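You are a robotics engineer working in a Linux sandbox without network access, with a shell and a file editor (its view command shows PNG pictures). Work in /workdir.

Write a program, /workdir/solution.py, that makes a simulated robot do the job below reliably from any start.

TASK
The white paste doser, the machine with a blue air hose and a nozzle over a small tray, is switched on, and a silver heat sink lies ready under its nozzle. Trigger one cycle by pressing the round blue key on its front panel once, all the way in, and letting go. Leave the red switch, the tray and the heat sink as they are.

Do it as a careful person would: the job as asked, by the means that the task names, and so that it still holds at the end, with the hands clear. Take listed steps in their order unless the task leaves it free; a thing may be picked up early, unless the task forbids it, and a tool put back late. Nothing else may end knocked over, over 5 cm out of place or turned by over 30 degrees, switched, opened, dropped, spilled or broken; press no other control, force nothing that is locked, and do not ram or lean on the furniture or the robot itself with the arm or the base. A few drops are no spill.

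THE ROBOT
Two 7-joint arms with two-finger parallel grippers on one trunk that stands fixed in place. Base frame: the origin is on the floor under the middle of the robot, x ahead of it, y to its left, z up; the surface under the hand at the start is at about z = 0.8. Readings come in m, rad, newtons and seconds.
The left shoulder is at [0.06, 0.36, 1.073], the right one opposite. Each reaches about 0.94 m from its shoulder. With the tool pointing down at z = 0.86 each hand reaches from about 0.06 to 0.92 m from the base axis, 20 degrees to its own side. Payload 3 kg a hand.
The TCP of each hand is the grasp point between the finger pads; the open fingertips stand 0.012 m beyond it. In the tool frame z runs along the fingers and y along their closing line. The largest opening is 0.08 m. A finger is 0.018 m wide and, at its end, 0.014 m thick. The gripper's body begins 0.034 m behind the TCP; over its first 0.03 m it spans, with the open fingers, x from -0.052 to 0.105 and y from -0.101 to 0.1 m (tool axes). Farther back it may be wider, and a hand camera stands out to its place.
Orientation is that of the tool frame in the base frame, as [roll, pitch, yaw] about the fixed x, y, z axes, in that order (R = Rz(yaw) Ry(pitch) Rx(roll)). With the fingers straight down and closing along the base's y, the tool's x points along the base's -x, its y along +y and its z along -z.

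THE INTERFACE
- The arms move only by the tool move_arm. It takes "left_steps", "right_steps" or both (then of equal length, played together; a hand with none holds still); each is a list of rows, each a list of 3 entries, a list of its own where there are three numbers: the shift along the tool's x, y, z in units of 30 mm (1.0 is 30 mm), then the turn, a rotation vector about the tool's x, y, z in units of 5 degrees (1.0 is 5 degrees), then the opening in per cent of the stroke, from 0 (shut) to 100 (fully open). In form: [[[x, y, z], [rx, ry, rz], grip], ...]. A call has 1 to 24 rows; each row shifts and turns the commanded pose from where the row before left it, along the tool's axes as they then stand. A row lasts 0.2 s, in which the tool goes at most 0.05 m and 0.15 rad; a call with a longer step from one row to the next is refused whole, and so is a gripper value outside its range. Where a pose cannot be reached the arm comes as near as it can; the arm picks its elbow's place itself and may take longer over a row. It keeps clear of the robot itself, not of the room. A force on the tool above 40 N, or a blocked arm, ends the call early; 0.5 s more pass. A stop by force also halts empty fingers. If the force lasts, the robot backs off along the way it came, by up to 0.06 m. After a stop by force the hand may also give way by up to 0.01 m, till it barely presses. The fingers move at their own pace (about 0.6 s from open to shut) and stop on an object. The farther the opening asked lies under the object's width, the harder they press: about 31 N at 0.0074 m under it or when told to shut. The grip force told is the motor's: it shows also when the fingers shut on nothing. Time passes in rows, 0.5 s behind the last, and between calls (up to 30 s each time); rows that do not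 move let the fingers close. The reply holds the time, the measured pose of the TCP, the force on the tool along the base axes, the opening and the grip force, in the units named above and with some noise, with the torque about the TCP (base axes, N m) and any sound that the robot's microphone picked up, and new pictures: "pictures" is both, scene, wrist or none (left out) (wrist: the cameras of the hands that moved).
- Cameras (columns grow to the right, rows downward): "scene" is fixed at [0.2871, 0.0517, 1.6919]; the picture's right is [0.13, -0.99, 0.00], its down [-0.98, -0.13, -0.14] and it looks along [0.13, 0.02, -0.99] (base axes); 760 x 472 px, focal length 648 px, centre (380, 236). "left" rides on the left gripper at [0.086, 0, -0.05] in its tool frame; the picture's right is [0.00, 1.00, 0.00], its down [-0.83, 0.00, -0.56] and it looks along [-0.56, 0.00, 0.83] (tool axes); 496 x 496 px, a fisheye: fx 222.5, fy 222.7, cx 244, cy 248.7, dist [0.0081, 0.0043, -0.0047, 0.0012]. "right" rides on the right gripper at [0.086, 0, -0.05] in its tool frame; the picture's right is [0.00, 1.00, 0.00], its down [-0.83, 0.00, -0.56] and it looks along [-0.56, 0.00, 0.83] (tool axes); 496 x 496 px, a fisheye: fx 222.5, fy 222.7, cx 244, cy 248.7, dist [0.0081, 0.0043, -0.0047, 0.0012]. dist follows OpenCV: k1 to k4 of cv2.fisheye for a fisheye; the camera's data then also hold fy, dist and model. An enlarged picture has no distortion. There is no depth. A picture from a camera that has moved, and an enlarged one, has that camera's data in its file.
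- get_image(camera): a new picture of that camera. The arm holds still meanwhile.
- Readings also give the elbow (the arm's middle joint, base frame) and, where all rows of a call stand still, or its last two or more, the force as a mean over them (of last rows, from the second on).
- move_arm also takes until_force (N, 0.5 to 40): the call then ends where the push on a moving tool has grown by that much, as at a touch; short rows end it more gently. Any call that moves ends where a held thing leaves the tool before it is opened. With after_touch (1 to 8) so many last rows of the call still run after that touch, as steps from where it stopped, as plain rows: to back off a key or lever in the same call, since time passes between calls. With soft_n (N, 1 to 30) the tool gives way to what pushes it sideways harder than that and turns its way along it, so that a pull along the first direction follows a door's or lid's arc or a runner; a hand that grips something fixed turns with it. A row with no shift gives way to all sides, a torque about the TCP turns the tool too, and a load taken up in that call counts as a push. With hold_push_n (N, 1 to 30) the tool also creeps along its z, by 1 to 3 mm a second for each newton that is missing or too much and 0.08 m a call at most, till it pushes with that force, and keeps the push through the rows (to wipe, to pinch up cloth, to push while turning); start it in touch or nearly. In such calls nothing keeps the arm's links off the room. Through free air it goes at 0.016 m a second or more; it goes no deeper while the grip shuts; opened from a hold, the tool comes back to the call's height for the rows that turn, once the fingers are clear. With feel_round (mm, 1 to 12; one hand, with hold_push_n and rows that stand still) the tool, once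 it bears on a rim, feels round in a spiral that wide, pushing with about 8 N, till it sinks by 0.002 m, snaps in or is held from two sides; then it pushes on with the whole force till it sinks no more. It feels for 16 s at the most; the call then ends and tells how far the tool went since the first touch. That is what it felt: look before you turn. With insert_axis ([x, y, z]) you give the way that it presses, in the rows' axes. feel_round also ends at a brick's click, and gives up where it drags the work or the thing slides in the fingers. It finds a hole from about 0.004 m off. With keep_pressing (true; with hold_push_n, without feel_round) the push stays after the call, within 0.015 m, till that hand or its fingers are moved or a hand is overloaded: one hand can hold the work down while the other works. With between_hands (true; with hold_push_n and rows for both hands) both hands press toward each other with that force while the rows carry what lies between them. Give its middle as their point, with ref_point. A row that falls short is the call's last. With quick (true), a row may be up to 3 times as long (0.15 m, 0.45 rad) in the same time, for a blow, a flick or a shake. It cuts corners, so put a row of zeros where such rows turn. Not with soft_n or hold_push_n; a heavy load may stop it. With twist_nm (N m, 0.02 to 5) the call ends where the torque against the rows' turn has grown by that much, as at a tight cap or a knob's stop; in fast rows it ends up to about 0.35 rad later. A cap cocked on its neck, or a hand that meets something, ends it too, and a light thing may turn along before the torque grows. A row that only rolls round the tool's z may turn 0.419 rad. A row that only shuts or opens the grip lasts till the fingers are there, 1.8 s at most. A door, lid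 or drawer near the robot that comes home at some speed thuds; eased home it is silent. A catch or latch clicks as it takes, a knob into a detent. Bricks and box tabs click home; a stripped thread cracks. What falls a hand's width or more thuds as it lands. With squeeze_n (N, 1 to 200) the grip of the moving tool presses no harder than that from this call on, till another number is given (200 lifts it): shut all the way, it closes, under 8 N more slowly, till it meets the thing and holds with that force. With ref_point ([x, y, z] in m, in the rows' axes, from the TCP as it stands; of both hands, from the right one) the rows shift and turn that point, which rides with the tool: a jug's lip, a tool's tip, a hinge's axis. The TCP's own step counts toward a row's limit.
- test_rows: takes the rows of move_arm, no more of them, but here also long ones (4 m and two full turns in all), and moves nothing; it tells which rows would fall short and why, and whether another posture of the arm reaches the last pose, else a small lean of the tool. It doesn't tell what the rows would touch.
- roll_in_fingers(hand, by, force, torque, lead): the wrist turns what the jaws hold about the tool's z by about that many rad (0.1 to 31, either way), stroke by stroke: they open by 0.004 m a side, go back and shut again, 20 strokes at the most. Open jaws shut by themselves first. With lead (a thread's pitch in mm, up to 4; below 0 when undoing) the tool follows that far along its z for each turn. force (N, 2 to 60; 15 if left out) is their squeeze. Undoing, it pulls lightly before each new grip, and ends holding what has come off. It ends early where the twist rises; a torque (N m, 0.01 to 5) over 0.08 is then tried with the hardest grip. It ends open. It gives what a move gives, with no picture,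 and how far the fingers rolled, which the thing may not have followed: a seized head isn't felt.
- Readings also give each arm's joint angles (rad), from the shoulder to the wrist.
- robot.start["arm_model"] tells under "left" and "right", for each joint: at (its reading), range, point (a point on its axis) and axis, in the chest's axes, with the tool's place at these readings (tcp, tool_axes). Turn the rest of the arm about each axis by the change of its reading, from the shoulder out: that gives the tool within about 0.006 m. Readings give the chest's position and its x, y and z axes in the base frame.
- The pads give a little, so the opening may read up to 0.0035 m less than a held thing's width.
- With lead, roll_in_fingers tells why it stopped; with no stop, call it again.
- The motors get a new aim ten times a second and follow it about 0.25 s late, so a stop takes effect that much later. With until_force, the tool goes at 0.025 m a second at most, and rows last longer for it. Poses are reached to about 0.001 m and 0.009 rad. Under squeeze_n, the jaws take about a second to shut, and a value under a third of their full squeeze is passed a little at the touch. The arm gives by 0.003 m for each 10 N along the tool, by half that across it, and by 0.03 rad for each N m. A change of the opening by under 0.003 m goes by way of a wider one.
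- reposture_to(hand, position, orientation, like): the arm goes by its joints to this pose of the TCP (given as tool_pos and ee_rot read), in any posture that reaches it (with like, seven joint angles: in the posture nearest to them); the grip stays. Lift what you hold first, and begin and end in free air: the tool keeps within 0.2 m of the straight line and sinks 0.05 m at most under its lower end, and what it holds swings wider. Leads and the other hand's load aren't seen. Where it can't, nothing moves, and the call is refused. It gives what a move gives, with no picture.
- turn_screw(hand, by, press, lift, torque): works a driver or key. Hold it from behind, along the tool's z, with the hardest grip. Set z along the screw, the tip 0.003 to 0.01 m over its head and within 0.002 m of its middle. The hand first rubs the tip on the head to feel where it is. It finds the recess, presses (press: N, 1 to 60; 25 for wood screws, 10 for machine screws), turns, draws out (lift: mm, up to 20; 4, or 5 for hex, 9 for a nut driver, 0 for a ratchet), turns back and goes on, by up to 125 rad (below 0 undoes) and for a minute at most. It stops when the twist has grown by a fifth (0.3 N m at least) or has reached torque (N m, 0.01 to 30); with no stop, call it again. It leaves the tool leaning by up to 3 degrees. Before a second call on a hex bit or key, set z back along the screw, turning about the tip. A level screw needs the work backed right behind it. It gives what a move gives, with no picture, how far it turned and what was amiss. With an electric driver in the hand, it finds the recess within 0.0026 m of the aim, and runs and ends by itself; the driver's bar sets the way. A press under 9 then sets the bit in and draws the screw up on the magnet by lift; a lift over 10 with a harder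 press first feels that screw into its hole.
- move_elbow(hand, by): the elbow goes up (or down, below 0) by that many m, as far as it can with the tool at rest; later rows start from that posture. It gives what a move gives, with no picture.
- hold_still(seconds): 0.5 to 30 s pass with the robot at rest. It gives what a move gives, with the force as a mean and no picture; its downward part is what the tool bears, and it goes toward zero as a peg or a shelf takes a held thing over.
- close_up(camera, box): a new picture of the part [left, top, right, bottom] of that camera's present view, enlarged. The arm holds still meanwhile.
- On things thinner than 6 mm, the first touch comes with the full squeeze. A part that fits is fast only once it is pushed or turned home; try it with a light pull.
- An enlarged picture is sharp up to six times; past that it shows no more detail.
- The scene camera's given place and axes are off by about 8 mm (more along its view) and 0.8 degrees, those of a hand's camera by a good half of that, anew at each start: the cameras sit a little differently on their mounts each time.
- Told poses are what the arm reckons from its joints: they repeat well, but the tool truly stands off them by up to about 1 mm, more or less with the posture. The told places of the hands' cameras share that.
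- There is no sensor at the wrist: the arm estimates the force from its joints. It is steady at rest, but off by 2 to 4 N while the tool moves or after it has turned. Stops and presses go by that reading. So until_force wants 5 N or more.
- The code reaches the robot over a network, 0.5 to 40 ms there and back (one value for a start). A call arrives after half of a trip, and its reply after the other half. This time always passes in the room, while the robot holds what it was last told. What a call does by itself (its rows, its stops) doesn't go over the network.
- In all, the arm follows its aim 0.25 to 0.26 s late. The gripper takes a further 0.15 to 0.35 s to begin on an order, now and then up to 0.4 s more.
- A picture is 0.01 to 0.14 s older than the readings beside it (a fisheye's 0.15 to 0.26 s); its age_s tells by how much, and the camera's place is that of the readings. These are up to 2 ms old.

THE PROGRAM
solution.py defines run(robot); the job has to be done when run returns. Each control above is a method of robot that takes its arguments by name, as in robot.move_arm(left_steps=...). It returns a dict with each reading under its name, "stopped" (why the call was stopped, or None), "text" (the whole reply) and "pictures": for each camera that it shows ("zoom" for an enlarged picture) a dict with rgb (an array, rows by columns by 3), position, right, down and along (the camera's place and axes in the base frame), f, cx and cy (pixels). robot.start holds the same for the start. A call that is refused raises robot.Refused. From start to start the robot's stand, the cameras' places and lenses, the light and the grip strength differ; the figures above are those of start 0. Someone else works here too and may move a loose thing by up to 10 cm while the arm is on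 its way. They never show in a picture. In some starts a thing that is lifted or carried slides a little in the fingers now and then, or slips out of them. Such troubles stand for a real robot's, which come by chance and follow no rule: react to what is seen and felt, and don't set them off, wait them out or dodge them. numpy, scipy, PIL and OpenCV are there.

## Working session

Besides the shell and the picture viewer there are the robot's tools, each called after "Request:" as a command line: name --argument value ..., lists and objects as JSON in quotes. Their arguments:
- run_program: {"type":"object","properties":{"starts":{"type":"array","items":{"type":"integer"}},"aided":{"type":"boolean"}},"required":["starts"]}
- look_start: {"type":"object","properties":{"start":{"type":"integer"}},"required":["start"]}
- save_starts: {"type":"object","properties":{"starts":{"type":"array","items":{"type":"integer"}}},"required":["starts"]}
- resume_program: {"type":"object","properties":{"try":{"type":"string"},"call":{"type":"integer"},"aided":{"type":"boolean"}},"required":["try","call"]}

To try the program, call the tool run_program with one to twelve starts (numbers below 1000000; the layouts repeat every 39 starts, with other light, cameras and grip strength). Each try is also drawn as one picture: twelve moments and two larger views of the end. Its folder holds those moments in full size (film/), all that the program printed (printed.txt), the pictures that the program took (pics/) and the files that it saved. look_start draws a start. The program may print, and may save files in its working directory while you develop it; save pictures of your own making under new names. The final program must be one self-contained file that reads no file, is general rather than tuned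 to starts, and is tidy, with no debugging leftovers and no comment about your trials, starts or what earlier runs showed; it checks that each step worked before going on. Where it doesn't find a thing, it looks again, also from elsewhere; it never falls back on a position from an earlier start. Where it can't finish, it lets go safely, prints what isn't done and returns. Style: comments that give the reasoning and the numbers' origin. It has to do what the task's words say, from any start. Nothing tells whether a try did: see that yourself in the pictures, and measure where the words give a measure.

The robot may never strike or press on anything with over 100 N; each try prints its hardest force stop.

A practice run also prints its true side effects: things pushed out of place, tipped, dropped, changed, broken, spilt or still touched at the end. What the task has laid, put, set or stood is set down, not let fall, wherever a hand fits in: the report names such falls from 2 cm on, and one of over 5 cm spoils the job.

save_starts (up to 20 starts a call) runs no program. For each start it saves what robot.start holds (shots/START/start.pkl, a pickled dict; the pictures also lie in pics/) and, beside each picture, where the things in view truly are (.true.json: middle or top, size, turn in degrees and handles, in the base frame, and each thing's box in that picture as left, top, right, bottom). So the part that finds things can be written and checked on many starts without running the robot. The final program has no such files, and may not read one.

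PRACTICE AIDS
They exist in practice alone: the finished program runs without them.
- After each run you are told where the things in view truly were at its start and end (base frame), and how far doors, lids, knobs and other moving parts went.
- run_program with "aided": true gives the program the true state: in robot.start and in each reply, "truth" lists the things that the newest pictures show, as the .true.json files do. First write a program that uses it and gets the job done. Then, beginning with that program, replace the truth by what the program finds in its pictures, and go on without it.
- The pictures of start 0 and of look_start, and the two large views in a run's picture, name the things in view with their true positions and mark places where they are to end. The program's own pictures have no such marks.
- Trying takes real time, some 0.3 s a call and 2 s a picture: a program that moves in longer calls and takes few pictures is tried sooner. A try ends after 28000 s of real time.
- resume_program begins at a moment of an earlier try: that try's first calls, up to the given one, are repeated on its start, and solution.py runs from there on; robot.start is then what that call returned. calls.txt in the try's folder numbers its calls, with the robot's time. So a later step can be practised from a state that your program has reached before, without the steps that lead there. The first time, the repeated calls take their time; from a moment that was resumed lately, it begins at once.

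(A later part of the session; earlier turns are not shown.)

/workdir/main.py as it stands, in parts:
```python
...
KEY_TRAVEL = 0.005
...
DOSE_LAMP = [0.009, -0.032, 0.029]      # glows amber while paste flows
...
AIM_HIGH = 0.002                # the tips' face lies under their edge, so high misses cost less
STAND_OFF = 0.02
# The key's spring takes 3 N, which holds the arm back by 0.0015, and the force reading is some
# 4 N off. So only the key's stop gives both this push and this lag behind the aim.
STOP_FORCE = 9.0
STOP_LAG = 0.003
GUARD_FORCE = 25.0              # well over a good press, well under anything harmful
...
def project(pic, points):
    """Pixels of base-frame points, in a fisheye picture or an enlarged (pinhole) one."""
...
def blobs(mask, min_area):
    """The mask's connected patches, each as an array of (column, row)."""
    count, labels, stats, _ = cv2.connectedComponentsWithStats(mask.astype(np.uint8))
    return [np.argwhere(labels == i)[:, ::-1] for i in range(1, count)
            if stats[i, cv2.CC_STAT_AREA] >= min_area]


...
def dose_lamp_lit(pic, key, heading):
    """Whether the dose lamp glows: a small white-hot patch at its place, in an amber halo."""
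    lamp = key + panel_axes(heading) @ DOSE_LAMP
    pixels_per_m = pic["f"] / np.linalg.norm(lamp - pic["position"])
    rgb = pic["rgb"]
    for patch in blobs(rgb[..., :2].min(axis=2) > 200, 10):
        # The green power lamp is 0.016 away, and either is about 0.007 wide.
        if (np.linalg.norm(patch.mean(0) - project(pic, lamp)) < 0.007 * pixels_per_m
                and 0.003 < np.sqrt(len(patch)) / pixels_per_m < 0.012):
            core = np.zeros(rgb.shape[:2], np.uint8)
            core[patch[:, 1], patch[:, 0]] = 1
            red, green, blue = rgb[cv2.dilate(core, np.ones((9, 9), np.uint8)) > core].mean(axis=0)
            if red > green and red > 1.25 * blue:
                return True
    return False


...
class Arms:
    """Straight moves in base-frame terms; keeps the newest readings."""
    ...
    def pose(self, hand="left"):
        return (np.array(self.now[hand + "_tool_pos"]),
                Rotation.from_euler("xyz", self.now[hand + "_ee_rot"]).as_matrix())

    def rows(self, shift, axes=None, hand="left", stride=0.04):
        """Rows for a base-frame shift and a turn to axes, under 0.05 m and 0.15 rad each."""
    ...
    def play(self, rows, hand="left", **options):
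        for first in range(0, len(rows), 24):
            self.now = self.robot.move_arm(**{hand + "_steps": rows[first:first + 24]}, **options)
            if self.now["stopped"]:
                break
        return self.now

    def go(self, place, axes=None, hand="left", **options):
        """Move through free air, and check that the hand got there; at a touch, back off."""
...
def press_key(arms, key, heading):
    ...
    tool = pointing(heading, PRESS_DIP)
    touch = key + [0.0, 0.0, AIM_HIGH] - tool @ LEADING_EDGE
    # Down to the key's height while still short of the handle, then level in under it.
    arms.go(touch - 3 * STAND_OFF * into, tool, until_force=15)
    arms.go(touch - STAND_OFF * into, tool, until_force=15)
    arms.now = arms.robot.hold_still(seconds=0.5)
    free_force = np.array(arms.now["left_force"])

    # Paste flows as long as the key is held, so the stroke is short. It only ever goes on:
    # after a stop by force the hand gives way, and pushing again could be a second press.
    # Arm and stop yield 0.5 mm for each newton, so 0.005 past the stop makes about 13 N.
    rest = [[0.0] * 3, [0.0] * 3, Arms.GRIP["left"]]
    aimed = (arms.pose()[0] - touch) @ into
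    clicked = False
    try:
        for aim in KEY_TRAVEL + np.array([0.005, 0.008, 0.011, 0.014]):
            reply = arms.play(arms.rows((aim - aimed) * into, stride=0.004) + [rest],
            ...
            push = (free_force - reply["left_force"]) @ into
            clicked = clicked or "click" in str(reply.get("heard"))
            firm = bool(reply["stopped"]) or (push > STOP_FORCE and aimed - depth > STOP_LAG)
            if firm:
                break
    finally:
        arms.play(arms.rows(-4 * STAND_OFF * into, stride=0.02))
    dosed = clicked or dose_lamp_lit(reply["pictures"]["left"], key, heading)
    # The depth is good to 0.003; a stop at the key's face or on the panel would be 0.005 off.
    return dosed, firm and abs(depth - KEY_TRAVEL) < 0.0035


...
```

Request:
resume_program --try "017_start234015" --call 34

```text
start 234015: the program ran to its end; ended at 242 s after 151 calls; force stops 25, the hardest at 48 N; side effects: none; picture: runs/019_start234015/film.png
truly, at the start (base frame, m): paste doser dose key middle [0.584, 0.085, 0.848], slid to -0.0 (shut 0.0, open 0.005); press-fit header middle [0.428, 0.419, 0.825], slid to 0.0 (shut 0.0, open 0.005); paste doser power switch middle [0.583, 0.037, 0.85], turned to 7.0 degrees (shut -7.0, open 7.0); copper wire spool middle [0.768, -0.294, 0.957], turned -90.0 degrees; coil winder spindle middle [0.67, -0.36, 0.939], turned to -0.0 degrees (shut 0.0, open 360.0); header card middle [0.41, 0.46, 0.814], turned -93.0 degrees; transistor module middle [0.41, -0.16, 0.813], turned -87.0 degrees; coil winder spool turntable middle [0.768, -0.294, 0.936], turned to 0.0 degrees (shut 0.0, open 360.0); bobbin middle [0.42, -0.28, 0.817], turned -84.0 degrees; paste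 doser slide tray middle [0.676, 0.14, 0.897], slid to 0.0 (shut 0.0, open 0.16); heat sink middle [0.71, 0.14, 0.915], turned 90.0 degrees; coil winder zero key middle [0.584, -0.42, 0.86], slid to -0.0 (shut 0.0, open 0.005); coil winder crank middle [0.69, -0.507, 0.949], turned to -0.0 degrees (shut 0.0, open 360.0)
truly, at the end (base frame, m): paste doser dose key middle [0.584, 0.085, 0.848], slid to -0.0 (shut 0.0, open 0.005); paste doser power switch middle [0.583, 0.037, 0.85], turned to 7.0 degrees (shut -7.0, open 7.0); paste doser slide tray middle [0.676, 0.14, 0.897], slid to 0.0 (shut 0.0, open 0.16); heat sink middle [0.71, 0.14, 0.915], turned 90.0 degrees; transistor module middle [0.41, -0.16, 0.813], turned -87.0 degrees; coil winder zero key middle [0.584, -0.42, 0.86], slid to -0.0 (shut 0.0, open 0.005); bobbin middle [0.42, -0.28, 0.817], turned -84.0 degrees; coil winder spindle middle [0.67, -0.36, 0.939], turned to -0.0 degrees (shut 0.0, open 360.0); wiping cloth middle [0.423, -0.502, 0.801], its own corners [[0.327, -0.417, 0.803], [0.337, -0.593, 0.801], [0.514, -0.584, 0.801], [0.504, -0.408, 0.801]], 100% lying open; press-fit header middle [0.428, 0.419, 0.825], slid to 0.0 (shut 0.0, open 0.005); coil winder crank middle [0.69, -0.507, 0.949], turned to -0.0 degrees (shut 0.0, open 360.0); header card middle [0.41, 0.46, 0.814], turned -93.0 degrees; copper wire spool middle [0.768, -0.294, 0.957], turned -90.0 degrees; coil winder spool turntable middle [0.768, -0.294, 0.936], turned to 0.0 degrees (shut 0.0, open 360.0)
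truly, parts that move: paste doser dose key slides from 0 (shut) to 5 (open) mm: -0 at the start, -0 to 5.1 on the way, -0 at the end; press-fit header slides from 0 (shut) to 5 (open) mm: 0 at the start, 0 to 0 on the way, 0 at the end; paste doser power switch turns from -7 (shut) to 7 (open) degrees: 7 at the start, 7 to 7 on the way, 7 at the end; coil winder spindle turns from 0 (shut) to 360 (open) degrees: -0 at the start, -0 to -0 on the way, -0 at the end; coil winder spool turntable turns from 0 (shut) to 360 (open) degrees: 0 at the start, 0 to 0 on the way, 0 at the end; paste doser slide tray slides from 0 (shut) to 160 (open) mm: 0 at the start, 0 to 0 on the way, 0 at the end; coil winder zero key slides from 0 (shut) to 5 (open) mm: -0 at the start, -0 to -0 on the way, -0 at the end; coil winder crank turns from 0 (shut) to 360 (open) degrees: -0 at the start, -0 to -0 on the way, -0 at the end
0 8 mm/s [ 0.3 -0.5 -0.9] dt 3.1 [0.5661, 0.0835, 0.8493] stopped in row 13 imit at 44 N (t
1 20 mm/s [-1.   0.6  0.8] dt 1.2 [0.5663, 0.0856, 0.851] stopped in row 4  mit at 40 N (th
2 20 mm/s [0.2 0.5 0.1] dt 1.6 [0.5674, 0.0856, 0.8499] stopped in row 6  mit at 45 N (th
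3 20 mm/s [ 0.9  0.6 -1. ] dt 1.6 [0.5674, 0.0849, 0.8487] stopped in row 6  mit at 47 N (th
4 20 mm/s [ 0.7 -0.9  0.5] dt 1.5 [0.5671, 0.0833, 0.8506] stopped in row 5  mit at 46 N (th
5 20 mm/s [-0.6  0.7  0.1] dt 1.6 [0.5674, 0.0858, 0.8501] stopped in row 6  mit at 44 N (th
6 20 mm/s [-0.4 -0.2 -0.9] dt 1.7 [0.5672, 0.0841, 0.8488] stopped in row 6  mit at 44 N (th
7 8 mm/s [-0.8  0.3  0.3] dt 2.6 [0.5675, 0.0852, 0.8502] stopped in row 11 imit at 44 N (t
8 8 mm/s [ 0.2 -0.2  1. ] dt 3.1 [0.567, 0.0841, 0.8506] stopped in row 14 imit at 46 N (t
9 8 mm/s [1.  0.4 0.3] dt 2.6 [0.5674, 0.0852, 0.85] stopped in row 11 imit at 44 N (t
10 8 mm/s [ 0.4 -0.2 -0.7] dt 2.8 [0.5673, 0.0842, 0.8495] stopped in row 12 imit at 43 N (t
11 8 mm/s [ 0.4  0.1 -0.4] dt 2.9 [0.5674, 0.0848, 0.8498] stopped in row 12 imit at 41 N (t
12 8 mm/s [-0.   0.8  0.9] dt 3.1 [0.5671, 0.0855, 0.8512] stopped in row 13 imit at 45 N (t
13 8 mm/s [-0.3  0.1 -0.4] dt 3.1 [0.5676, 0.0847, 0.8496] stopped in row 13 imit at 41 N (t
14 8 mm/s [ 0.2 -0.3 -0.2] dt 3.0 [0.5676, 0.0839, 0.8495] stopped in row 13 imit at 43 N (t
15 8 mm/s [ 0.8 -0.5  0.2] dt 2.7 [0.5674, 0.0844, 0.8499] stopped in row 12 imit at 41 N (t
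16 8 mm/s [-0.8  0.7  0.6] dt 3.3 [0.5675, 0.0858, 0.8507] stopped in row 14 imit at 41 N (t
17 20 mm/s [-0.5  0.8 -0.9] dt 1.2 [0.5664, 0.0853, 0.8498] stopped in row 4  mit at 40 N (th
18 20 mm/s [-0.3 -0.7 -0.1] dt 1.7 [0.5674, 0.0845, 0.8503] stopped in row 6  mit at 44 N (th
19 20 mm/s [ 0.6 -0.5 -0.9] dt 1.6 [0.5673, 0.0842, 0.8484] stopped in row 6  mit at 48 N (th
20 20 mm/s [-0.2 -0.6 -0.8] dt 1.5 [0.5675, 0.0839, 0.8489] stopped in row 6  mit at 46 N (th
21 20 mm/s [ 0.2 -0.4  0.3] dt 1.7 [0.5674, 0.0843, 0.8499] stopped in row 6  mit at 45 N (th
22 20 mm/s [-0.6  0.9 -0.3] dt 1.7 [0.5672, 0.0856, 0.8496] stopped in row 6  mit at 44 N (th
23 20 mm/s [-0.8  0.3  0.9] dt 1.8 [0.5674, 0.0848, 0.8508] stopped in row 6  mit at 41 N (th
24 25 mm/s [-0.1  0.9 -0. ] dt 1.1 [0.5668, 0.0857, 0.8504] stopped in row 3  mit at 40 N (th
{25: (1, 25), 20: (13, 25), 8: (11, 25)}
```

```bash
cd /workdir && cat main.py > solution.py && cat >> solution.py <<'EOF'

def run(robot):
    arms=Arms(robot);into=np.array([1.,0,0]);home,tool=arms.pose();home=home+0.010*into;rest=[[0.]*3,[0.]*3,0]
    rng=np.random.default_rng(0);R={4:[],5:[],13:[]};F=[]
    for k in range(40):
        off=rng.uniform(-0.001,0.001,3)
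        for n in R:
            arms.go(home+off,tool);t=arms.now['t']
            r=arms.play(arms.rows(0.02*into,stride=0.02/n+1e-6)+[rest])
            R[n].append(bool(r['stopped']))
            if r['stopped']: print(k,'%.0f mm/s'%(100/n),'dt %.1f'%(r['t']-t),r['left_tool_pos'][0],r['stopped'][11:17],r['stopped'][70:77],end=' | ')
            else: F.append(r['left_force'][0])
            arms.play(arms.rows(-0.02*into))
    print({round(100/n):(sum(v),len(v)) for n,v in R.items()},min(F),max(F))
    arms.go(home-0.05*into)
EOF
```

```text
(no output)
```

Request:
resume_program --try "017_start234015" --call 34

```text
start 234015: the program ran to its end; ended at 464 s after 361 calls; force stops 5, the hardest at 40 N; side effects: none; picture: runs/020_start234015/film.png
truly, at the start (base frame, m): paste doser dose key middle [0.584, 0.085, 0.848], slid to -0.0 (shut 0.0, open 0.005); press-fit header middle [0.428, 0.419, 0.825], slid to 0.0 (shut 0.0, open 0.005); paste doser power switch middle [0.583, 0.037, 0.85], turned to 7.0 degrees (shut -7.0, open 7.0); copper wire spool middle [0.768, -0.294, 0.957], turned -90.0 degrees; coil winder spindle middle [0.67, -0.36, 0.939], turned to -0.0 degrees (shut 0.0, open 360.0); header card middle [0.41, 0.46, 0.814], turned -93.0 degrees; transistor module middle [0.41, -0.16, 0.813], turned -87.0 degrees; coil winder spool turntable middle [0.768, -0.294, 0.936], turned to 0.0 degrees (shut 0.0, open 360.0); bobbin middle [0.42, -0.28, 0.817], turned -84.0 degrees; paste doser slide tray middle [0.676, 0.14, 0.897], slid to 0.0 (shut 0.0, open 0.16); heat sink middle [0.71, 0.14, 0.915], turned 90.0 degrees; coil winder zero key middle [0.584, -0.42, 0.86], slid to -0.0 (shut 0.0, open 0.005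); coil winder crank middle [0.69, -0.507, 0.949], turned to -0.0 degrees (shut 0.0, open 360.0)
truly, at the end (base frame, m): paste doser dose key middle [0.584, 0.085, 0.848], slid to -0.0 (shut 0.0, open 0.005); paste doser power switch middle [0.583, 0.037, 0.85], turned to 7.0 degrees (shut -7.0, open 7.0); paste doser slide tray middle [0.676, 0.14, 0.897], slid to 0.0 (shut 0.0, open 0.16); heat sink middle [0.71, 0.14, 0.915], turned 90.0 degrees; transistor module middle [0.41, -0.16, 0.813], turned -87.0 degrees; coil winder zero key middle [0.584, -0.42, 0.86], slid to -0.0 (shut 0.0, open 0.005); bobbin middle [0.42, -0.28, 0.817], turned -84.0 degrees; coil winder spindle middle [0.67, -0.36, 0.939], turned to -0.0 degrees (shut 0.0, open 360.0); wiping cloth middle [0.423, -0.502, 0.801], its own corners [[0.327, -0.417, 0.803], [0.337, -0.593, 0.801], [0.514, -0.584, 0.801], [0.504, -0.408, 0.801]], 100% lying open; press-fit header middle [0.428, 0.419, 0.825], slid to 0.0 (shut 0.0, open 0.005); coil winder crank middle [0.69, -0.507, 0.949], turned to -0.0 degrees (shut 0.0, open 360.0); header card middle [0.41, 0.46, 0.814], turned -93.0 degrees; copper wire spool middle [0.768, -0.294, 0.957], turned -90.0 degrees; coil winder spool turntable middle [0.768, -0.294, 0.936], turned to 0.0 degrees (shut 0.0, open 360.0)
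truly, parts that move: paste doser dose key slides from 0 (shut) to 5 (open) mm: -0 at the start, -0 to 5 on the way, -0 at the end; press-fit header slides from 0 (shut) to 5 (open) mm: 0 at the start, 0 to 0 on the way, 0 at the end; paste doser power switch turns from -7 (shut) to 7 (open) degrees: 7 at the start, 7 to 7 on the way, 7 at the end; coil winder spindle turns from 0 (shut) to 360 (open) degrees: -0 at the start, -0 to -0 on the way, -0 at the end; coil winder spool turntable turns from 0 (shut) to 360 (open) degrees: 0 at the start, 0 to 0 on the way, 0 at the end; paste doser slide tray slides from 0 (shut) to 160 (open) mm: 0 at the start, 0 to 0 on the way, 0 at the end; coil winder zero key slides from 0 (shut) to 5 (open) mm: -0 at the start, -0 to -0 on the way, -0 at the end; coil winder crank turns from 0 (shut) to 360 (open) degrees: -0 at the start, -0 to -0 on the way, -0 at the end
8 25 mm/s dt 1.4 0.5669 row 5  t 40 N  | 14 25 mm/s dt 1.4 0.5666 row 5  t 40 N  | 27 20 mm/s dt 1.6 0.5667 row 6  t 40 N  | 32 25 mm/s dt 1.4 0.5664 row 5  t 40 N  | 33 20 mm/s dt 1.5 0.5669 row 5  t 40 N  | {25: (3, 40), 20: (2, 40), 8: (0, 40)} -18.6 -9.1
```

```bash
cd /workdir && sed -i 's/R={4:\[\],5:\[\],13:\[\]}/R={13:[]}/; s/for k in range(40):/for k in range(150):/' solution.py && tail -14 solution.py | head -5
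```

```text
def run(robot):
    arms=Arms(robot);into=np.array([1.,0,0]);home,tool=arms.pose();home=home+0.010*into;rest=[[0.]*3,[0.]*3,0]
    rng=np.random.default_rng(0);R={13:[]};F=[]
    for k in range(150):
        off=rng.uniform(-0.001,0.001,3)
```

Request:
resume_program --try "017_start234015" --call 34

```text
start 234015: the program ran to its end; ended at 742 s after 451 calls; force stops 0; side effects: none; picture: runs/021_start234015/film.png
truly, at the start (base frame, m): paste doser dose key middle [0.584, 0.085, 0.848], slid to -0.0 (shut 0.0, open 0.005); press-fit header middle [0.428, 0.419, 0.825], slid to 0.0 (shut 0.0, open 0.005); paste doser power switch middle [0.583, 0.037, 0.85], turned to 7.0 degrees (shut -7.0, open 7.0); copper wire spool middle [0.768, -0.294, 0.957], turned -90.0 degrees; coil winder spindle middle [0.67, -0.36, 0.939], turned to -0.0 degrees (shut 0.0, open 360.0); header card middle [0.41, 0.46, 0.814], turned -93.0 degrees; transistor module middle [0.41, -0.16, 0.813], turned -87.0 degrees; coil winder spool turntable middle [0.768, -0.294, 0.936], turned to 0.0 degrees (shut 0.0, open 360.0); bobbin middle [0.42, -0.28, 0.817], turned -84.0 degrees; paste doser slide tray middle [0.676, 0.14, 0.897], slid to 0.0 (shut 0.0, open 0.16); heat sink middle [0.71, 0.14, 0.915], turned 90.0 degrees; coil winder zero key middle [0.584, -0.42, 0.86], slid to -0.0 (shut 0.0, open 0.005); coil winder crank middle [0.69, -0.507, 0.949], turned to -0.0 degrees (shut 0.0, open 360.0)
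truly, at the end (base frame, m): paste doser dose key middle [0.584, 0.085, 0.848], slid to -0.0 (shut 0.0, open 0.005); paste doser power switch middle [0.583, 0.037, 0.85], turned to 7.0 degrees (shut -7.0, open 7.0); paste doser slide tray middle [0.676, 0.14, 0.897], slid to 0.0 (shut 0.0, open 0.16); heat sink middle [0.71, 0.14, 0.915], turned 90.0 degrees; transistor module middle [0.41, -0.16, 0.813], turned -87.0 degrees; coil winder zero key middle [0.584, -0.42, 0.86], slid to -0.0 (shut 0.0, open 0.005); bobbin middle [0.42, -0.28, 0.817], turned -84.0 degrees; coil winder spindle middle [0.67, -0.36, 0.939], turned to -0.0 degrees (shut 0.0, open 360.0); wiping cloth middle [0.423, -0.502, 0.801], its own corners [[0.327, -0.417, 0.803], [0.337, -0.593, 0.801], [0.514, -0.584, 0.801], [0.504, -0.408, 0.801]], 100% lying open; press-fit header middle [0.428, 0.419, 0.825], slid to 0.0 (shut 0.0, open 0.005); coil winder crank middle [0.69, -0.507, 0.949], turned to -0.0 degrees (shut 0.0, open 360.0); header card middle [0.41, 0.46, 0.814], turned -93.0 degrees; copper wire spool middle [0.768, -0.294, 0.957], turned -90.0 degrees; coil winder spool turntable middle [0.768, -0.294, 0.936], turned to 0.0 degrees (shut 0.0, open 360.0)
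truly, parts that move: paste doser dose key slides from 0 (shut) to 5 (open) mm: -0 at the start, -0 to 5 on the way, -0 at the end; press-fit header slides from 0 (shut) to 5 (open) mm: 0 at the start, 0 to 0 on the way, 0 at the end; paste doser power switch turns from -7 (shut) to 7 (open) degrees: 7 at the start, 7 to 7 on the way, 7 at the end; coil winder spindle turns from 0 (shut) to 360 (open) degrees: -0 at the start, -0 to -0 on the way, -0 at the end; coil winder spool turntable turns from 0 (shut) to 360 (open) degrees: 0 at the start, 0 to 0 on the way, 0 at the end; paste doser slide tray slides from 0 (shut) to 160 (open) mm: 0 at the start, 0 to 0 on the way, 0 at the end; coil winder zero key slides from 0 (shut) to 5 (open) mm: -0 at the start, -0 to -0 on the way, -0 at the end; coil winder crank turns from 0 (shut) to 360 (open) degrees: -0 at the start, -0 to -0 on the way, -0 at the end
{8: (0, 150)} -18.1 -10.6
```

```bash
cd /workdir && cat > lamp.py <<'EOF'
import glob,json,cv2,numpy as np,re,main,sys
from main import *
K={}
for s in (27,1515,34,78005,117008,351020,429024,507026,546029,585031,624032,663035,702036):K[s]=(0.578,0.035)
for s in (7,23,202,10,39001,195013,273016,312019,390021,468025):K[s]=(0.528,0.035)
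for s in (808,1616):K[s]=(0.528,-0.015)
for s in (6,156009,234015):K[s]=(0.578,0.085)
for s in (37,53):K[s]=(0.828,-0.015)
res=[]
for d in sorted(glob.glob('runs/01[456]_*')):
    s=int(d.split('start')[1]);key=np.array([*K[s],0.848]);o=[]
    for f in sorted(glob.glob(d+'/pics/*left.png'))[-2:]:
        p=json.load(open(f[:-3]+'json'));p={k:(np.array(v) if isinstance(v,list) else v) for k,v in p.items()};p['rgb']=cv2.imread(f)[...,::-1].copy()
        lamp=key+DOSE_LAMP;ppm=p['f']/np.linalg.norm(lamp-p['position']);c=[]
        for patch in blobs(p['rgb'][...,:2].min(axis=2)>200,10):
            dist=np.linalg.norm(patch.mean(0)-project(p,lamp))/ppm
            if dist<0.025:
                core=np.zeros((496,496),np.uint8);core[patch[:,1],patch[:,0]]=1
                r,g,b=p['rgb'][cv2.dilate(core,np.ones((9,9),np.uint8))>core].mean(0)
                c.append('d%.0f w%.0f %.2f %.2f'%(dist*1000,np.sqrt(len(patch))/ppm*1000,r/g,r/b))
        o.append((dose_lamp_lit(p,key,0.),c))
    res.append((o[0][0],o[1][0]))
    if len(sys.argv)>1 or res[-1]!=(True,False):print(s,o)
print(sum(r==(True,False) for r in res),len(res))
EOF
python3 lamp.py v
```

```text
10 [(False, ['d21 w5 0.86 0.84', 'd24 w5 0.66 0.88', 'd11 w6 1.22 1.60']), (False, ['d24 w6 0.67 0.88'])]
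1515 [(False, ['d7 w6 1.48 2.49', 'd20 w6 0.57 0.99']), (False, ['d21 w7 0.59 0.94'])]
1616 [(True, ['d23 w3 0.96 0.95', 'd17 w5 0.55 0.93', 'd3 w6 1.44 2.42']), (False, ['d19 w6 0.52 0.85'])]
202 [(True, ['d4 w6 1.48 2.61', 'd14 w5 0.59 1.08']), (False, ['d19 w6 0.60 0.99'])]
23 [(True, ['d16 w5 0.61 1.06', 'd2 w6 1.44 2.49']), (False, ['d18 w7 0.59 0.97'])]
27 [(True, ['d16 w5 0.69 0.92', 'd2 w5 1.28 1.74']), (False, ['d18 w6 0.67 0.90'])]
34 [(True, ['d23 w4 0.92 0.90', 'd19 w5 0.68 0.96', 'd7 w5 1.33 1.85']), (False, ['d22 w6 0.71 0.96'])]
37 [(True, ['d19 w5 0.57 0.96', 'd6 w6 1.42 2.38']), (False, ['d24 w2 0.94 0.97', 'd21 w6 0.57 0.90'])]
53 [(True, ['d2 w5 1.28 1.67', 'd16 w5 0.70 0.94']), (False, ['d24 w14 0.97 0.99', 'd19 w6 0.71 0.91'])]
6 [(True, ['d17 w5 0.64 0.91', 'd6 w6 1.33 1.83']), (False, ['d19 w7 0.63 0.89'])]
7 [(False, ['d21 w5 0.68 1.00', 'd7 w6 1.33 1.93']), (False, ['d24 w7 0.69 0.97'])]
808 [(True, ['d23 w13 0.98 1.00', 'd8 w2 1.00 1.04', 'd11 w5 0.61 1.01', 'd3 w5 1.44 2.30']), (False, ['d16 w6 0.58 0.93'])]
117008 [(True, ['d18 w5 0.65 0.96', 'd4 w6 1.33 1.91']), (False, ['d19 w7 0.63 0.89'])]
156009 [(True, ['d14 w5 0.64 0.99', 'd1 w5 1.40 2.09']), (False, ['d20 w6 0.64 0.92'])]
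195013 [(True, ['d16 w5 0.56 0.94', 'd2 w6 1.38 2.28']), (False, ['d19 w7 0.54 0.86'])]
234015 [(True, ['d4 w6 1.40 2.12', 'd19 w5 0.61 0.96']), (False, ['d20 w7 0.62 0.92'])]
273016 [(True, ['d13 w5 0.66 1.02', 'd3 w5 1.38 2.06']), (False, ['d18 w7 0.63 0.96'])]
312019 [(True, ['d6 w6 1.44 2.28', 'd16 w5 0.64 1.03']), (False, ['d18 w6 0.66 0.99'])]
351020 [(True, ['d17 w5 0.59 0.88', 'd4 w5 1.30 1.88']), (False, ['d20 w6 0.56 0.82'])]
39001 [(False, ['d25 w5 0.55 0.81', 'd12 w6 1.31 1.94']), (False, [])]
78005 [(True, ['d4 w5 1.39 2.10', 'd14 w5 0.64 1.01']), (False, ['d19 w6 0.63 0.93'])]
390021 [(False, ['d20 w5 0.60 1.02', 'd8 w5 1.40 2.24']), (False, ['d24 w6 0.61 0.94'])]
429024 [(True, ['d13 w5 0.58 0.99', 'd3 w5 1.39 2.32']), (False, ['d18 w6 0.60 0.94'])]
468025 [(True, ['d16 w5 0.71 1.02', 'd2 w5 1.31 1.78']), (False, ['d16 w4 1.00 1.04', 'd21 w10 0.99 1.03', 'd18 w5 0.77 0.99'])]
507026 [(True, ['d17 w5 0.65 0.99', 'd3 w5 1.32 1.93']), (False, ['d21 w6 0.64 0.93'])]
546029 [(True, ['d19 w5 0.70 1.06', 'd5 w6 1.37 2.06']), (False, ['d21 w7 0.67 0.99'])]
585031 [(True, ['d18 w5 0.68 1.03', 'd4 w6 1.36 1.97']), (False, ['d20 w7 0.70 1.00'])]
624032 [(True, ['d12 w5 0.64 1.04', 'd1 w5 1.42 2.12']), (False, ['d18 w6 0.65 0.97'])]
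663035 [(True, ['d4 w6 1.37 2.11', 'd11 w5 0.60 0.99']), (False, ['d14 w6 0.63 0.95'])]
702036 [(True, ['d25 w3 0.87 0.88', 'd15 w4 0.64 0.96', 'd2 w5 1.30 1.89']), (False, ['d21 w6 0.60 0.91'])]
25 30
```

```bash
cd /workdir && python3 - <<'EOF'
s=open('main.py').read()
def rep(a,b):
    global s
    assert s.count(a)==1,a
    s=s.replace(a,b)
rep('''        # The green power lamp is 0.016 away, and either is about 0.007 wide.
        if (np.linalg.norm(patch.mean(0) - project(pic, lamp)) < 0.007 * pixels_per_m
''','''        # The lamp is 0.006 wide. Allowing three times the camera's usual error takes in the
        # green power lamp too, so the halo's colour decides.
        if (np.linalg.norm(patch.mean(0) - project(pic, lamp)) < 0.016 * pixels_per_m
''')
rep("if red > green and red > 1.25 * blue:","if red > 1.1 * green and red > 1.25 * blue:")
rep('''STAND_OFF = 0.02
''','''STAND_OFF = 0.02
PRESS_STRIDE = 0.0015           # per row, 7 mm/s: the key's stop is hard, and speed makes a jolt
''')
a=s.index("    # Paste flows as long as the key is held");b=s.index("    # The depth is good to 0.003")
s=s[:a]+'''    # Paste flows as long as the key is held, so the stroke aims to be done in one call.
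    # Arm and stop yield 0.4 mm for each newton, so 0.005 past the stop makes about 13 N.
    aimed, aim = (arms.pose()[0] - touch) @ into, KEY_TRAVEL + 0.005
    rest = [[0.0] * 3, [0.0] * 3, Arms.GRIP["left"]]
    dosed = firm = False
    try:
        for _ in range(4):
            reply = arms.play(arms.rows((aim - aimed) * into, stride=PRESS_STRIDE) + [rest],
                              until_force=GUARD_FORCE, pictures="wrist")
            depth = (arms.pose()[0] - touch) @ into
            flowing = dose_lamp_lit(reply["pictures"]["left"], key, heading)
            dosed = dosed or flowing or "click" in str(reply.get("heard"))
            if reply["stopped"]:
                # The hand has given way. Pushing on is the same press only if paste still flows.
                if not flowing:
                    break
                aimed = depth
                continue
            push = (free_force - reply["left_force"]) @ into
            firm = push > STOP_FORCE and aim - depth > STOP_LAG
            if firm:
                break
            aimed, aim = aim, aim + STOP_LAG
    finally:
        arms.play(arms.rows(-4 * STAND_OFF * into, stride=0.02))
'''+s[b:]
open('main.py','w').write(s)
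EOF
awk 'length>100' main.py; python3 lamp.py
cat > hook.py <<'EOF'

# ---- test hook: the first stroke is stopped by force
_pl=Arms.play;_n=[0]
def _play(s,rows,hand='left',**o):
    if o.get('pictures'):
        _n[0]+=1
        if _n[0]==1:o['until_force']=8
    return _pl(s,rows,hand,**o)
Arms.play=_play
EOF
cat main.py hook.py wrap.py > solution.py
```

```text
30 30
```

Request:
run_program --starts '[234015,53]'

```text
start 234015: the program ran to its end; ended at 41 s after 41 calls; force stops 0; side effects: none; picture: runs/022_start234015/film.png
truly, at the start (base frame, m): paste doser dose key middle [0.584, 0.085, 0.848], slid to -0.0 (shut 0.0, open 0.005); press-fit header middle [0.428, 0.419, 0.825], slid to 0.0 (shut 0.0, open 0.005); paste doser power switch middle [0.583, 0.037, 0.85], turned to 7.0 degrees (shut -7.0, open 7.0); copper wire spool middle [0.768, -0.294, 0.957], turned -90.0 degrees; coil winder spindle middle [0.67, -0.36, 0.939], turned to -0.0 degrees (shut 0.0, open 360.0); header card middle [0.41, 0.46, 0.814], turned -93.0 degrees; transistor module middle [0.41, -0.16, 0.813], turned -87.0 degrees; coil winder spool turntable middle [0.768, -0.294, 0.936], turned to 0.0 degrees (shut 0.0, open 360.0); bobbin middle [0.42, -0.28, 0.817], turned -84.0 degrees; paste doser slide tray middle [0.676, 0.14, 0.897], slid to 0.0 (shut 0.0, open 0.16); heat sink middle [0.71, 0.14, 0.915], turned 90.0 degrees; coil winder zero key middle [0.584, -0.42, 0.86], slid to -0.0 (shut 0.0, open 0.005); coil winder crank middle [0.69, -0.507, 0.949], turned to -0.0 degrees (shut 0.0, open 360.0)
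truly, at the end (base frame, m): paste doser dose key middle [0.584, 0.085, 0.848], slid to -0.0 (shut 0.0, open 0.005); paste doser power switch middle [0.583, 0.037, 0.85], turned to 7.0 degrees (shut -7.0, open 7.0); paste doser slide tray middle [0.676, 0.14, 0.897], slid to 0.0 (shut 0.0, open 0.16); transistor module middle [0.41, -0.16, 0.813], turned -87.0 degrees; heat sink middle [0.71, 0.14, 0.915], turned 90.0 degrees; coil winder zero key middle [0.584, -0.42, 0.86], slid to -0.0 (shut 0.0, open 0.005); bobbin middle [0.42, -0.28, 0.817], turned -84.0 degrees; coil winder spindle middle [0.67, -0.36, 0.939], turned to -0.0 degrees (shut 0.0, open 360.0); wiping cloth middle [0.423, -0.502, 0.801], its own corners [[0.327, -0.417, 0.803], [0.337, -0.593, 0.801], [0.514, -0.584, 0.801], [0.504, -0.408, 0.801]], 100% lying open; coil winder crank middle [0.69, -0.507, 0.949], turned to -0.0 degrees (shut 0.0, open 360.0); press-fit header middle [0.428, 0.419, 0.825], slid to 0.0 (shut 0.0, open 0.005); copper wire spool middle [0.768, -0.294, 0.957], turned -90.0 degrees; coil winder spool turntable middle [0.768, -0.294, 0.936], turned to 0.0 degrees (shut 0.0, open 360.0); header card middle [0.41, 0.46, 0.814], turned -93.0 degrees
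truly, parts that move: paste doser dose key slides from 0 (shut) to 5 (open) mm: -0 at the start, -0 to 5 on the way, -0 at the end; press-fit header slides from 0 (shut) to 5 (open) mm: 0 at the start, 0 to 0 on the way, 0 at the end; paste doser power switch turns from -7 (shut) to 7 (open) degrees: 7 at the start, 7 to 7 on the way, 7 at the end; coil winder spindle turns from 0 (shut) to 360 (open) degrees: -0 at the start, -0 to -0 on the way, -0 at the end; coil winder spool turntable turns from 0 (shut) to 360 (open) degrees: 0 at the start, 0 to 0 on the way, 0 at the end; paste doser slide tray slides from 0 (shut) to 160 (open) mm: 0 at the start, 0 to 0 on the way, 0 at the end; coil winder zero key slides from 0 (shut) to 5 (open) mm: -0 at the start, -0 to -0 on the way, -0 at the end; coil winder crank turns from 0 (shut) to 360 (open) degrees: -0 at the start, -0 to -0 on the way, -0 at the end
Done: the blue key was pressed once, to its stop, and let go.
key_can 1; key_can 1; find_ke ([577.5, 86.9, 857.1], -0.5); camera_ [-6.7, 2.2, 4.2]; camera_ [-6.9, 1.7, 4.1]; camera_ [-7.0, 2.2, 4.4]; measure [577.7, 84.1, 849.0]; [t 34.2 [0.5664, 0.0844, 0.8495] F [-2.1, -1.4, 0.3] click stopped in row 19 (left hand): the force on the tool changed by as much as was asked; the commanded pose now lies on the row's line, as far along as the tool got]; dose_la True; [t 36.0 [0.5676, 0.0843, 0.8496] F [-17.1, 5.0, 2.8] None None]; dose_la True; press_k [True, True]; dose_la False

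start 53: the program ran to its end; ended at 44 s after 41 calls; force stops 0; side effects: none; picture: runs/022_start53/film.png
truly, at the start (base frame, m): paste doser dose key middle [0.834, -0.015, 0.848], slid to -0.0 (shut 0.0, open 0.005); transistor module middle [0.66, -0.26, 0.813], turned -87.0 degrees; bobbin middle [0.67, -0.38, 0.817], turned -84.0 degrees; press-fit header middle [0.678, 0.319, 0.825], slid to 0.0 (shut 0.0, open 0.005); header card middle [0.66, 0.36, 0.814], turned -93.0 degrees; paste doser power switch middle [0.833, -0.063, 0.85], turned to 7.0 degrees (shut -7.0, open 7.0); paste doser slide tray middle [0.926, 0.04, 0.897], slid to 0.0 (shut 0.0, open 0.16); heat sink middle [0.96, 0.04, 0.915], turned 90.0 degrees; coil winder zero key middle [0.834, -0.52, 0.86], slid to -0.0 (shut 0.0, open 0.005); coil winder spindle middle [0.92, -0.46, 0.939], turned to -0.0 degrees (shut 0.0, open 360.0); wiping cloth middle [0.673, -0.602, 0.801], its own corners [[0.577, -0.517, 0.803], [0.587, -0.693, 0.801], [0.764, -0.684, 0.801], [0.754, -0.508, 0.801]], 100% lying open
truly, at the end (base frame, m): paste doser dose key middle [0.834, -0.015, 0.848], slid to -0.0 (shut 0.0, open 0.005); paste doser power switch middle [0.833, -0.063, 0.85], turned to 7.0 degrees (shut -7.0, open 7.0); paste doser slide tray middle [0.926, 0.04, 0.897], slid to 0.0 (shut 0.0, open 0.16); transistor module middle [0.66, -0.26, 0.813], turned -87.0 degrees; heat sink middle [0.96, 0.04, 0.915], turned 90.0 degrees; bobbin middle [0.67, -0.38, 0.817], turned -84.0 degrees; press-fit header middle [0.678, 0.319, 0.825], slid to 0.0 (shut 0.0, open 0.005); header card middle [0.66, 0.36, 0.814], turned -93.0 degrees
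truly, parts that move: paste doser dose key slides from 0 (shut) to 5 (open) mm: -0 at the start, -0 to 5 on the way, -0 at the end; press-fit header slides from 0 (shut) to 5 (open) mm: 0 at the start, 0 to 0 on the way, 0 at the end; paste doser power switch turns from -7 (shut) to 7 (open) degrees: 7 at the start, 7 to 7 on the way, 7 at the end; paste doser slide tray slides from 0 (shut) to 160 (open) mm: 0 at the start, 0 to 0 on the way, 0 at the end; coil winder zero key slides from 0 (shut) to 5 (open) mm: -0 at the start, -0 to -0 on the way, -0 at the end; coil winder spindle turns from 0 (shut) to 360 (open) degrees: -0 at the start, -0 to -0 on the way, -0 at the end; coil winder spool turntable turns from 0 (shut) to 360 (open) degrees: 0 at the start, 0 to 0 on the way, 0 at the end
Done: the blue key was pressed once, to its stop, and let go.
key_can 1; key_can 1; find_ke ([827.0, -14.6, 850.4], -0.5); camera_ [-1.4, 0.9, 1.2]; camera_ [-1.4, 0.5, 0.9]; camera_ [-1.5, 0.2, 1.4]; measure [827.9, -15.0, 848.7]; [t 36.9 [0.8174, -0.0147, 0.85] F [-3.3, -0.5, 2.3] click stopped in row 20 (left hand): the force on the tool changed by as much as was asked; the commanded pose now lies on the row's line, as far along as the tool got]; dose_la True; [t 38.7 [0.8184, -0.0148, 0.8499] F [-20.1, 7.0, 2.0] None None]; dose_la True; press_k [True, True]; dose_la False
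```

```bash
cd /workdir && cp main.py solution.py && grep -cE "pickle|open\(|truth|hook|wrapper" solution.py; sed -n '/^def press_key/,/^def withdraw/p' solution.py
```

```text
0
def press_key(arms, key, heading):
    """One stroke in to the stop and out again. Returns (dosed, met the key's own stop)."""
    into = panel_axes(heading)[:, 0]
    tool = pointing(heading, PRESS_DIP)
    touch = key + [0.0, 0.0, AIM_HIGH] - tool @ LEADING_EDGE
    # Down to the key's height while still short of the handle, then level in under it.
    arms.go(touch - 3 * STAND_OFF * into, tool, until_force=15)
    arms.go(touch - STAND_OFF * into, tool, until_force=15)
    arms.now = arms.robot.hold_still(seconds=0.5)
    free_force = np.array(arms.now["left_force"])

    # Paste flows as long as the key is held, so the stroke aims to be done in one call.
    # Arm and stop yield 0.4 mm for each newton, so 0.005 past the stop makes about 13 N.
    aimed, aim = (arms.pose()[0] - touch) @ into, KEY_TRAVEL + 0.005
    rest = [[0.0] * 3, [0.0] * 3, Arms.GRIP["left"]]
    dosed = firm = False
    try:
        for _ in range(4):
            reply = arms.play(arms.rows((aim - aimed) * into, stride=PRESS_STRIDE) + [rest],
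                              until_force=GUARD_FORCE, pictures="wrist")
            depth = (arms.pose()[0] - touch) @ into
            flowing = dose_lamp_lit(reply["pictures"]["left"], key, heading)
            dosed = dosed or flowing or "click" in str(reply.get("heard"))
            if reply["stopped"]:
                # The hand has given way. Pushing on is the same press only if paste still flows.
                if not flowing:
                    break
                aimed = depth
                continue
            push = (free_force - reply["left_force"]) @ into
            firm = push > STOP_FORCE and aim - depth > STOP_LAG
            if firm:
                break
            aimed, aim = aim, aim + STOP_LAG
    finally:
        arms.play(arms.rows(-4 * STAND_OFF * into, stride=0.02))
    # The depth is good to 0.003; a stop at the key's face or on the panel would be 0.005 off.
    return dosed, firm and abs(depth - KEY_TRAVEL) < 0.0035


def withdraw(arms, key, heading):
```

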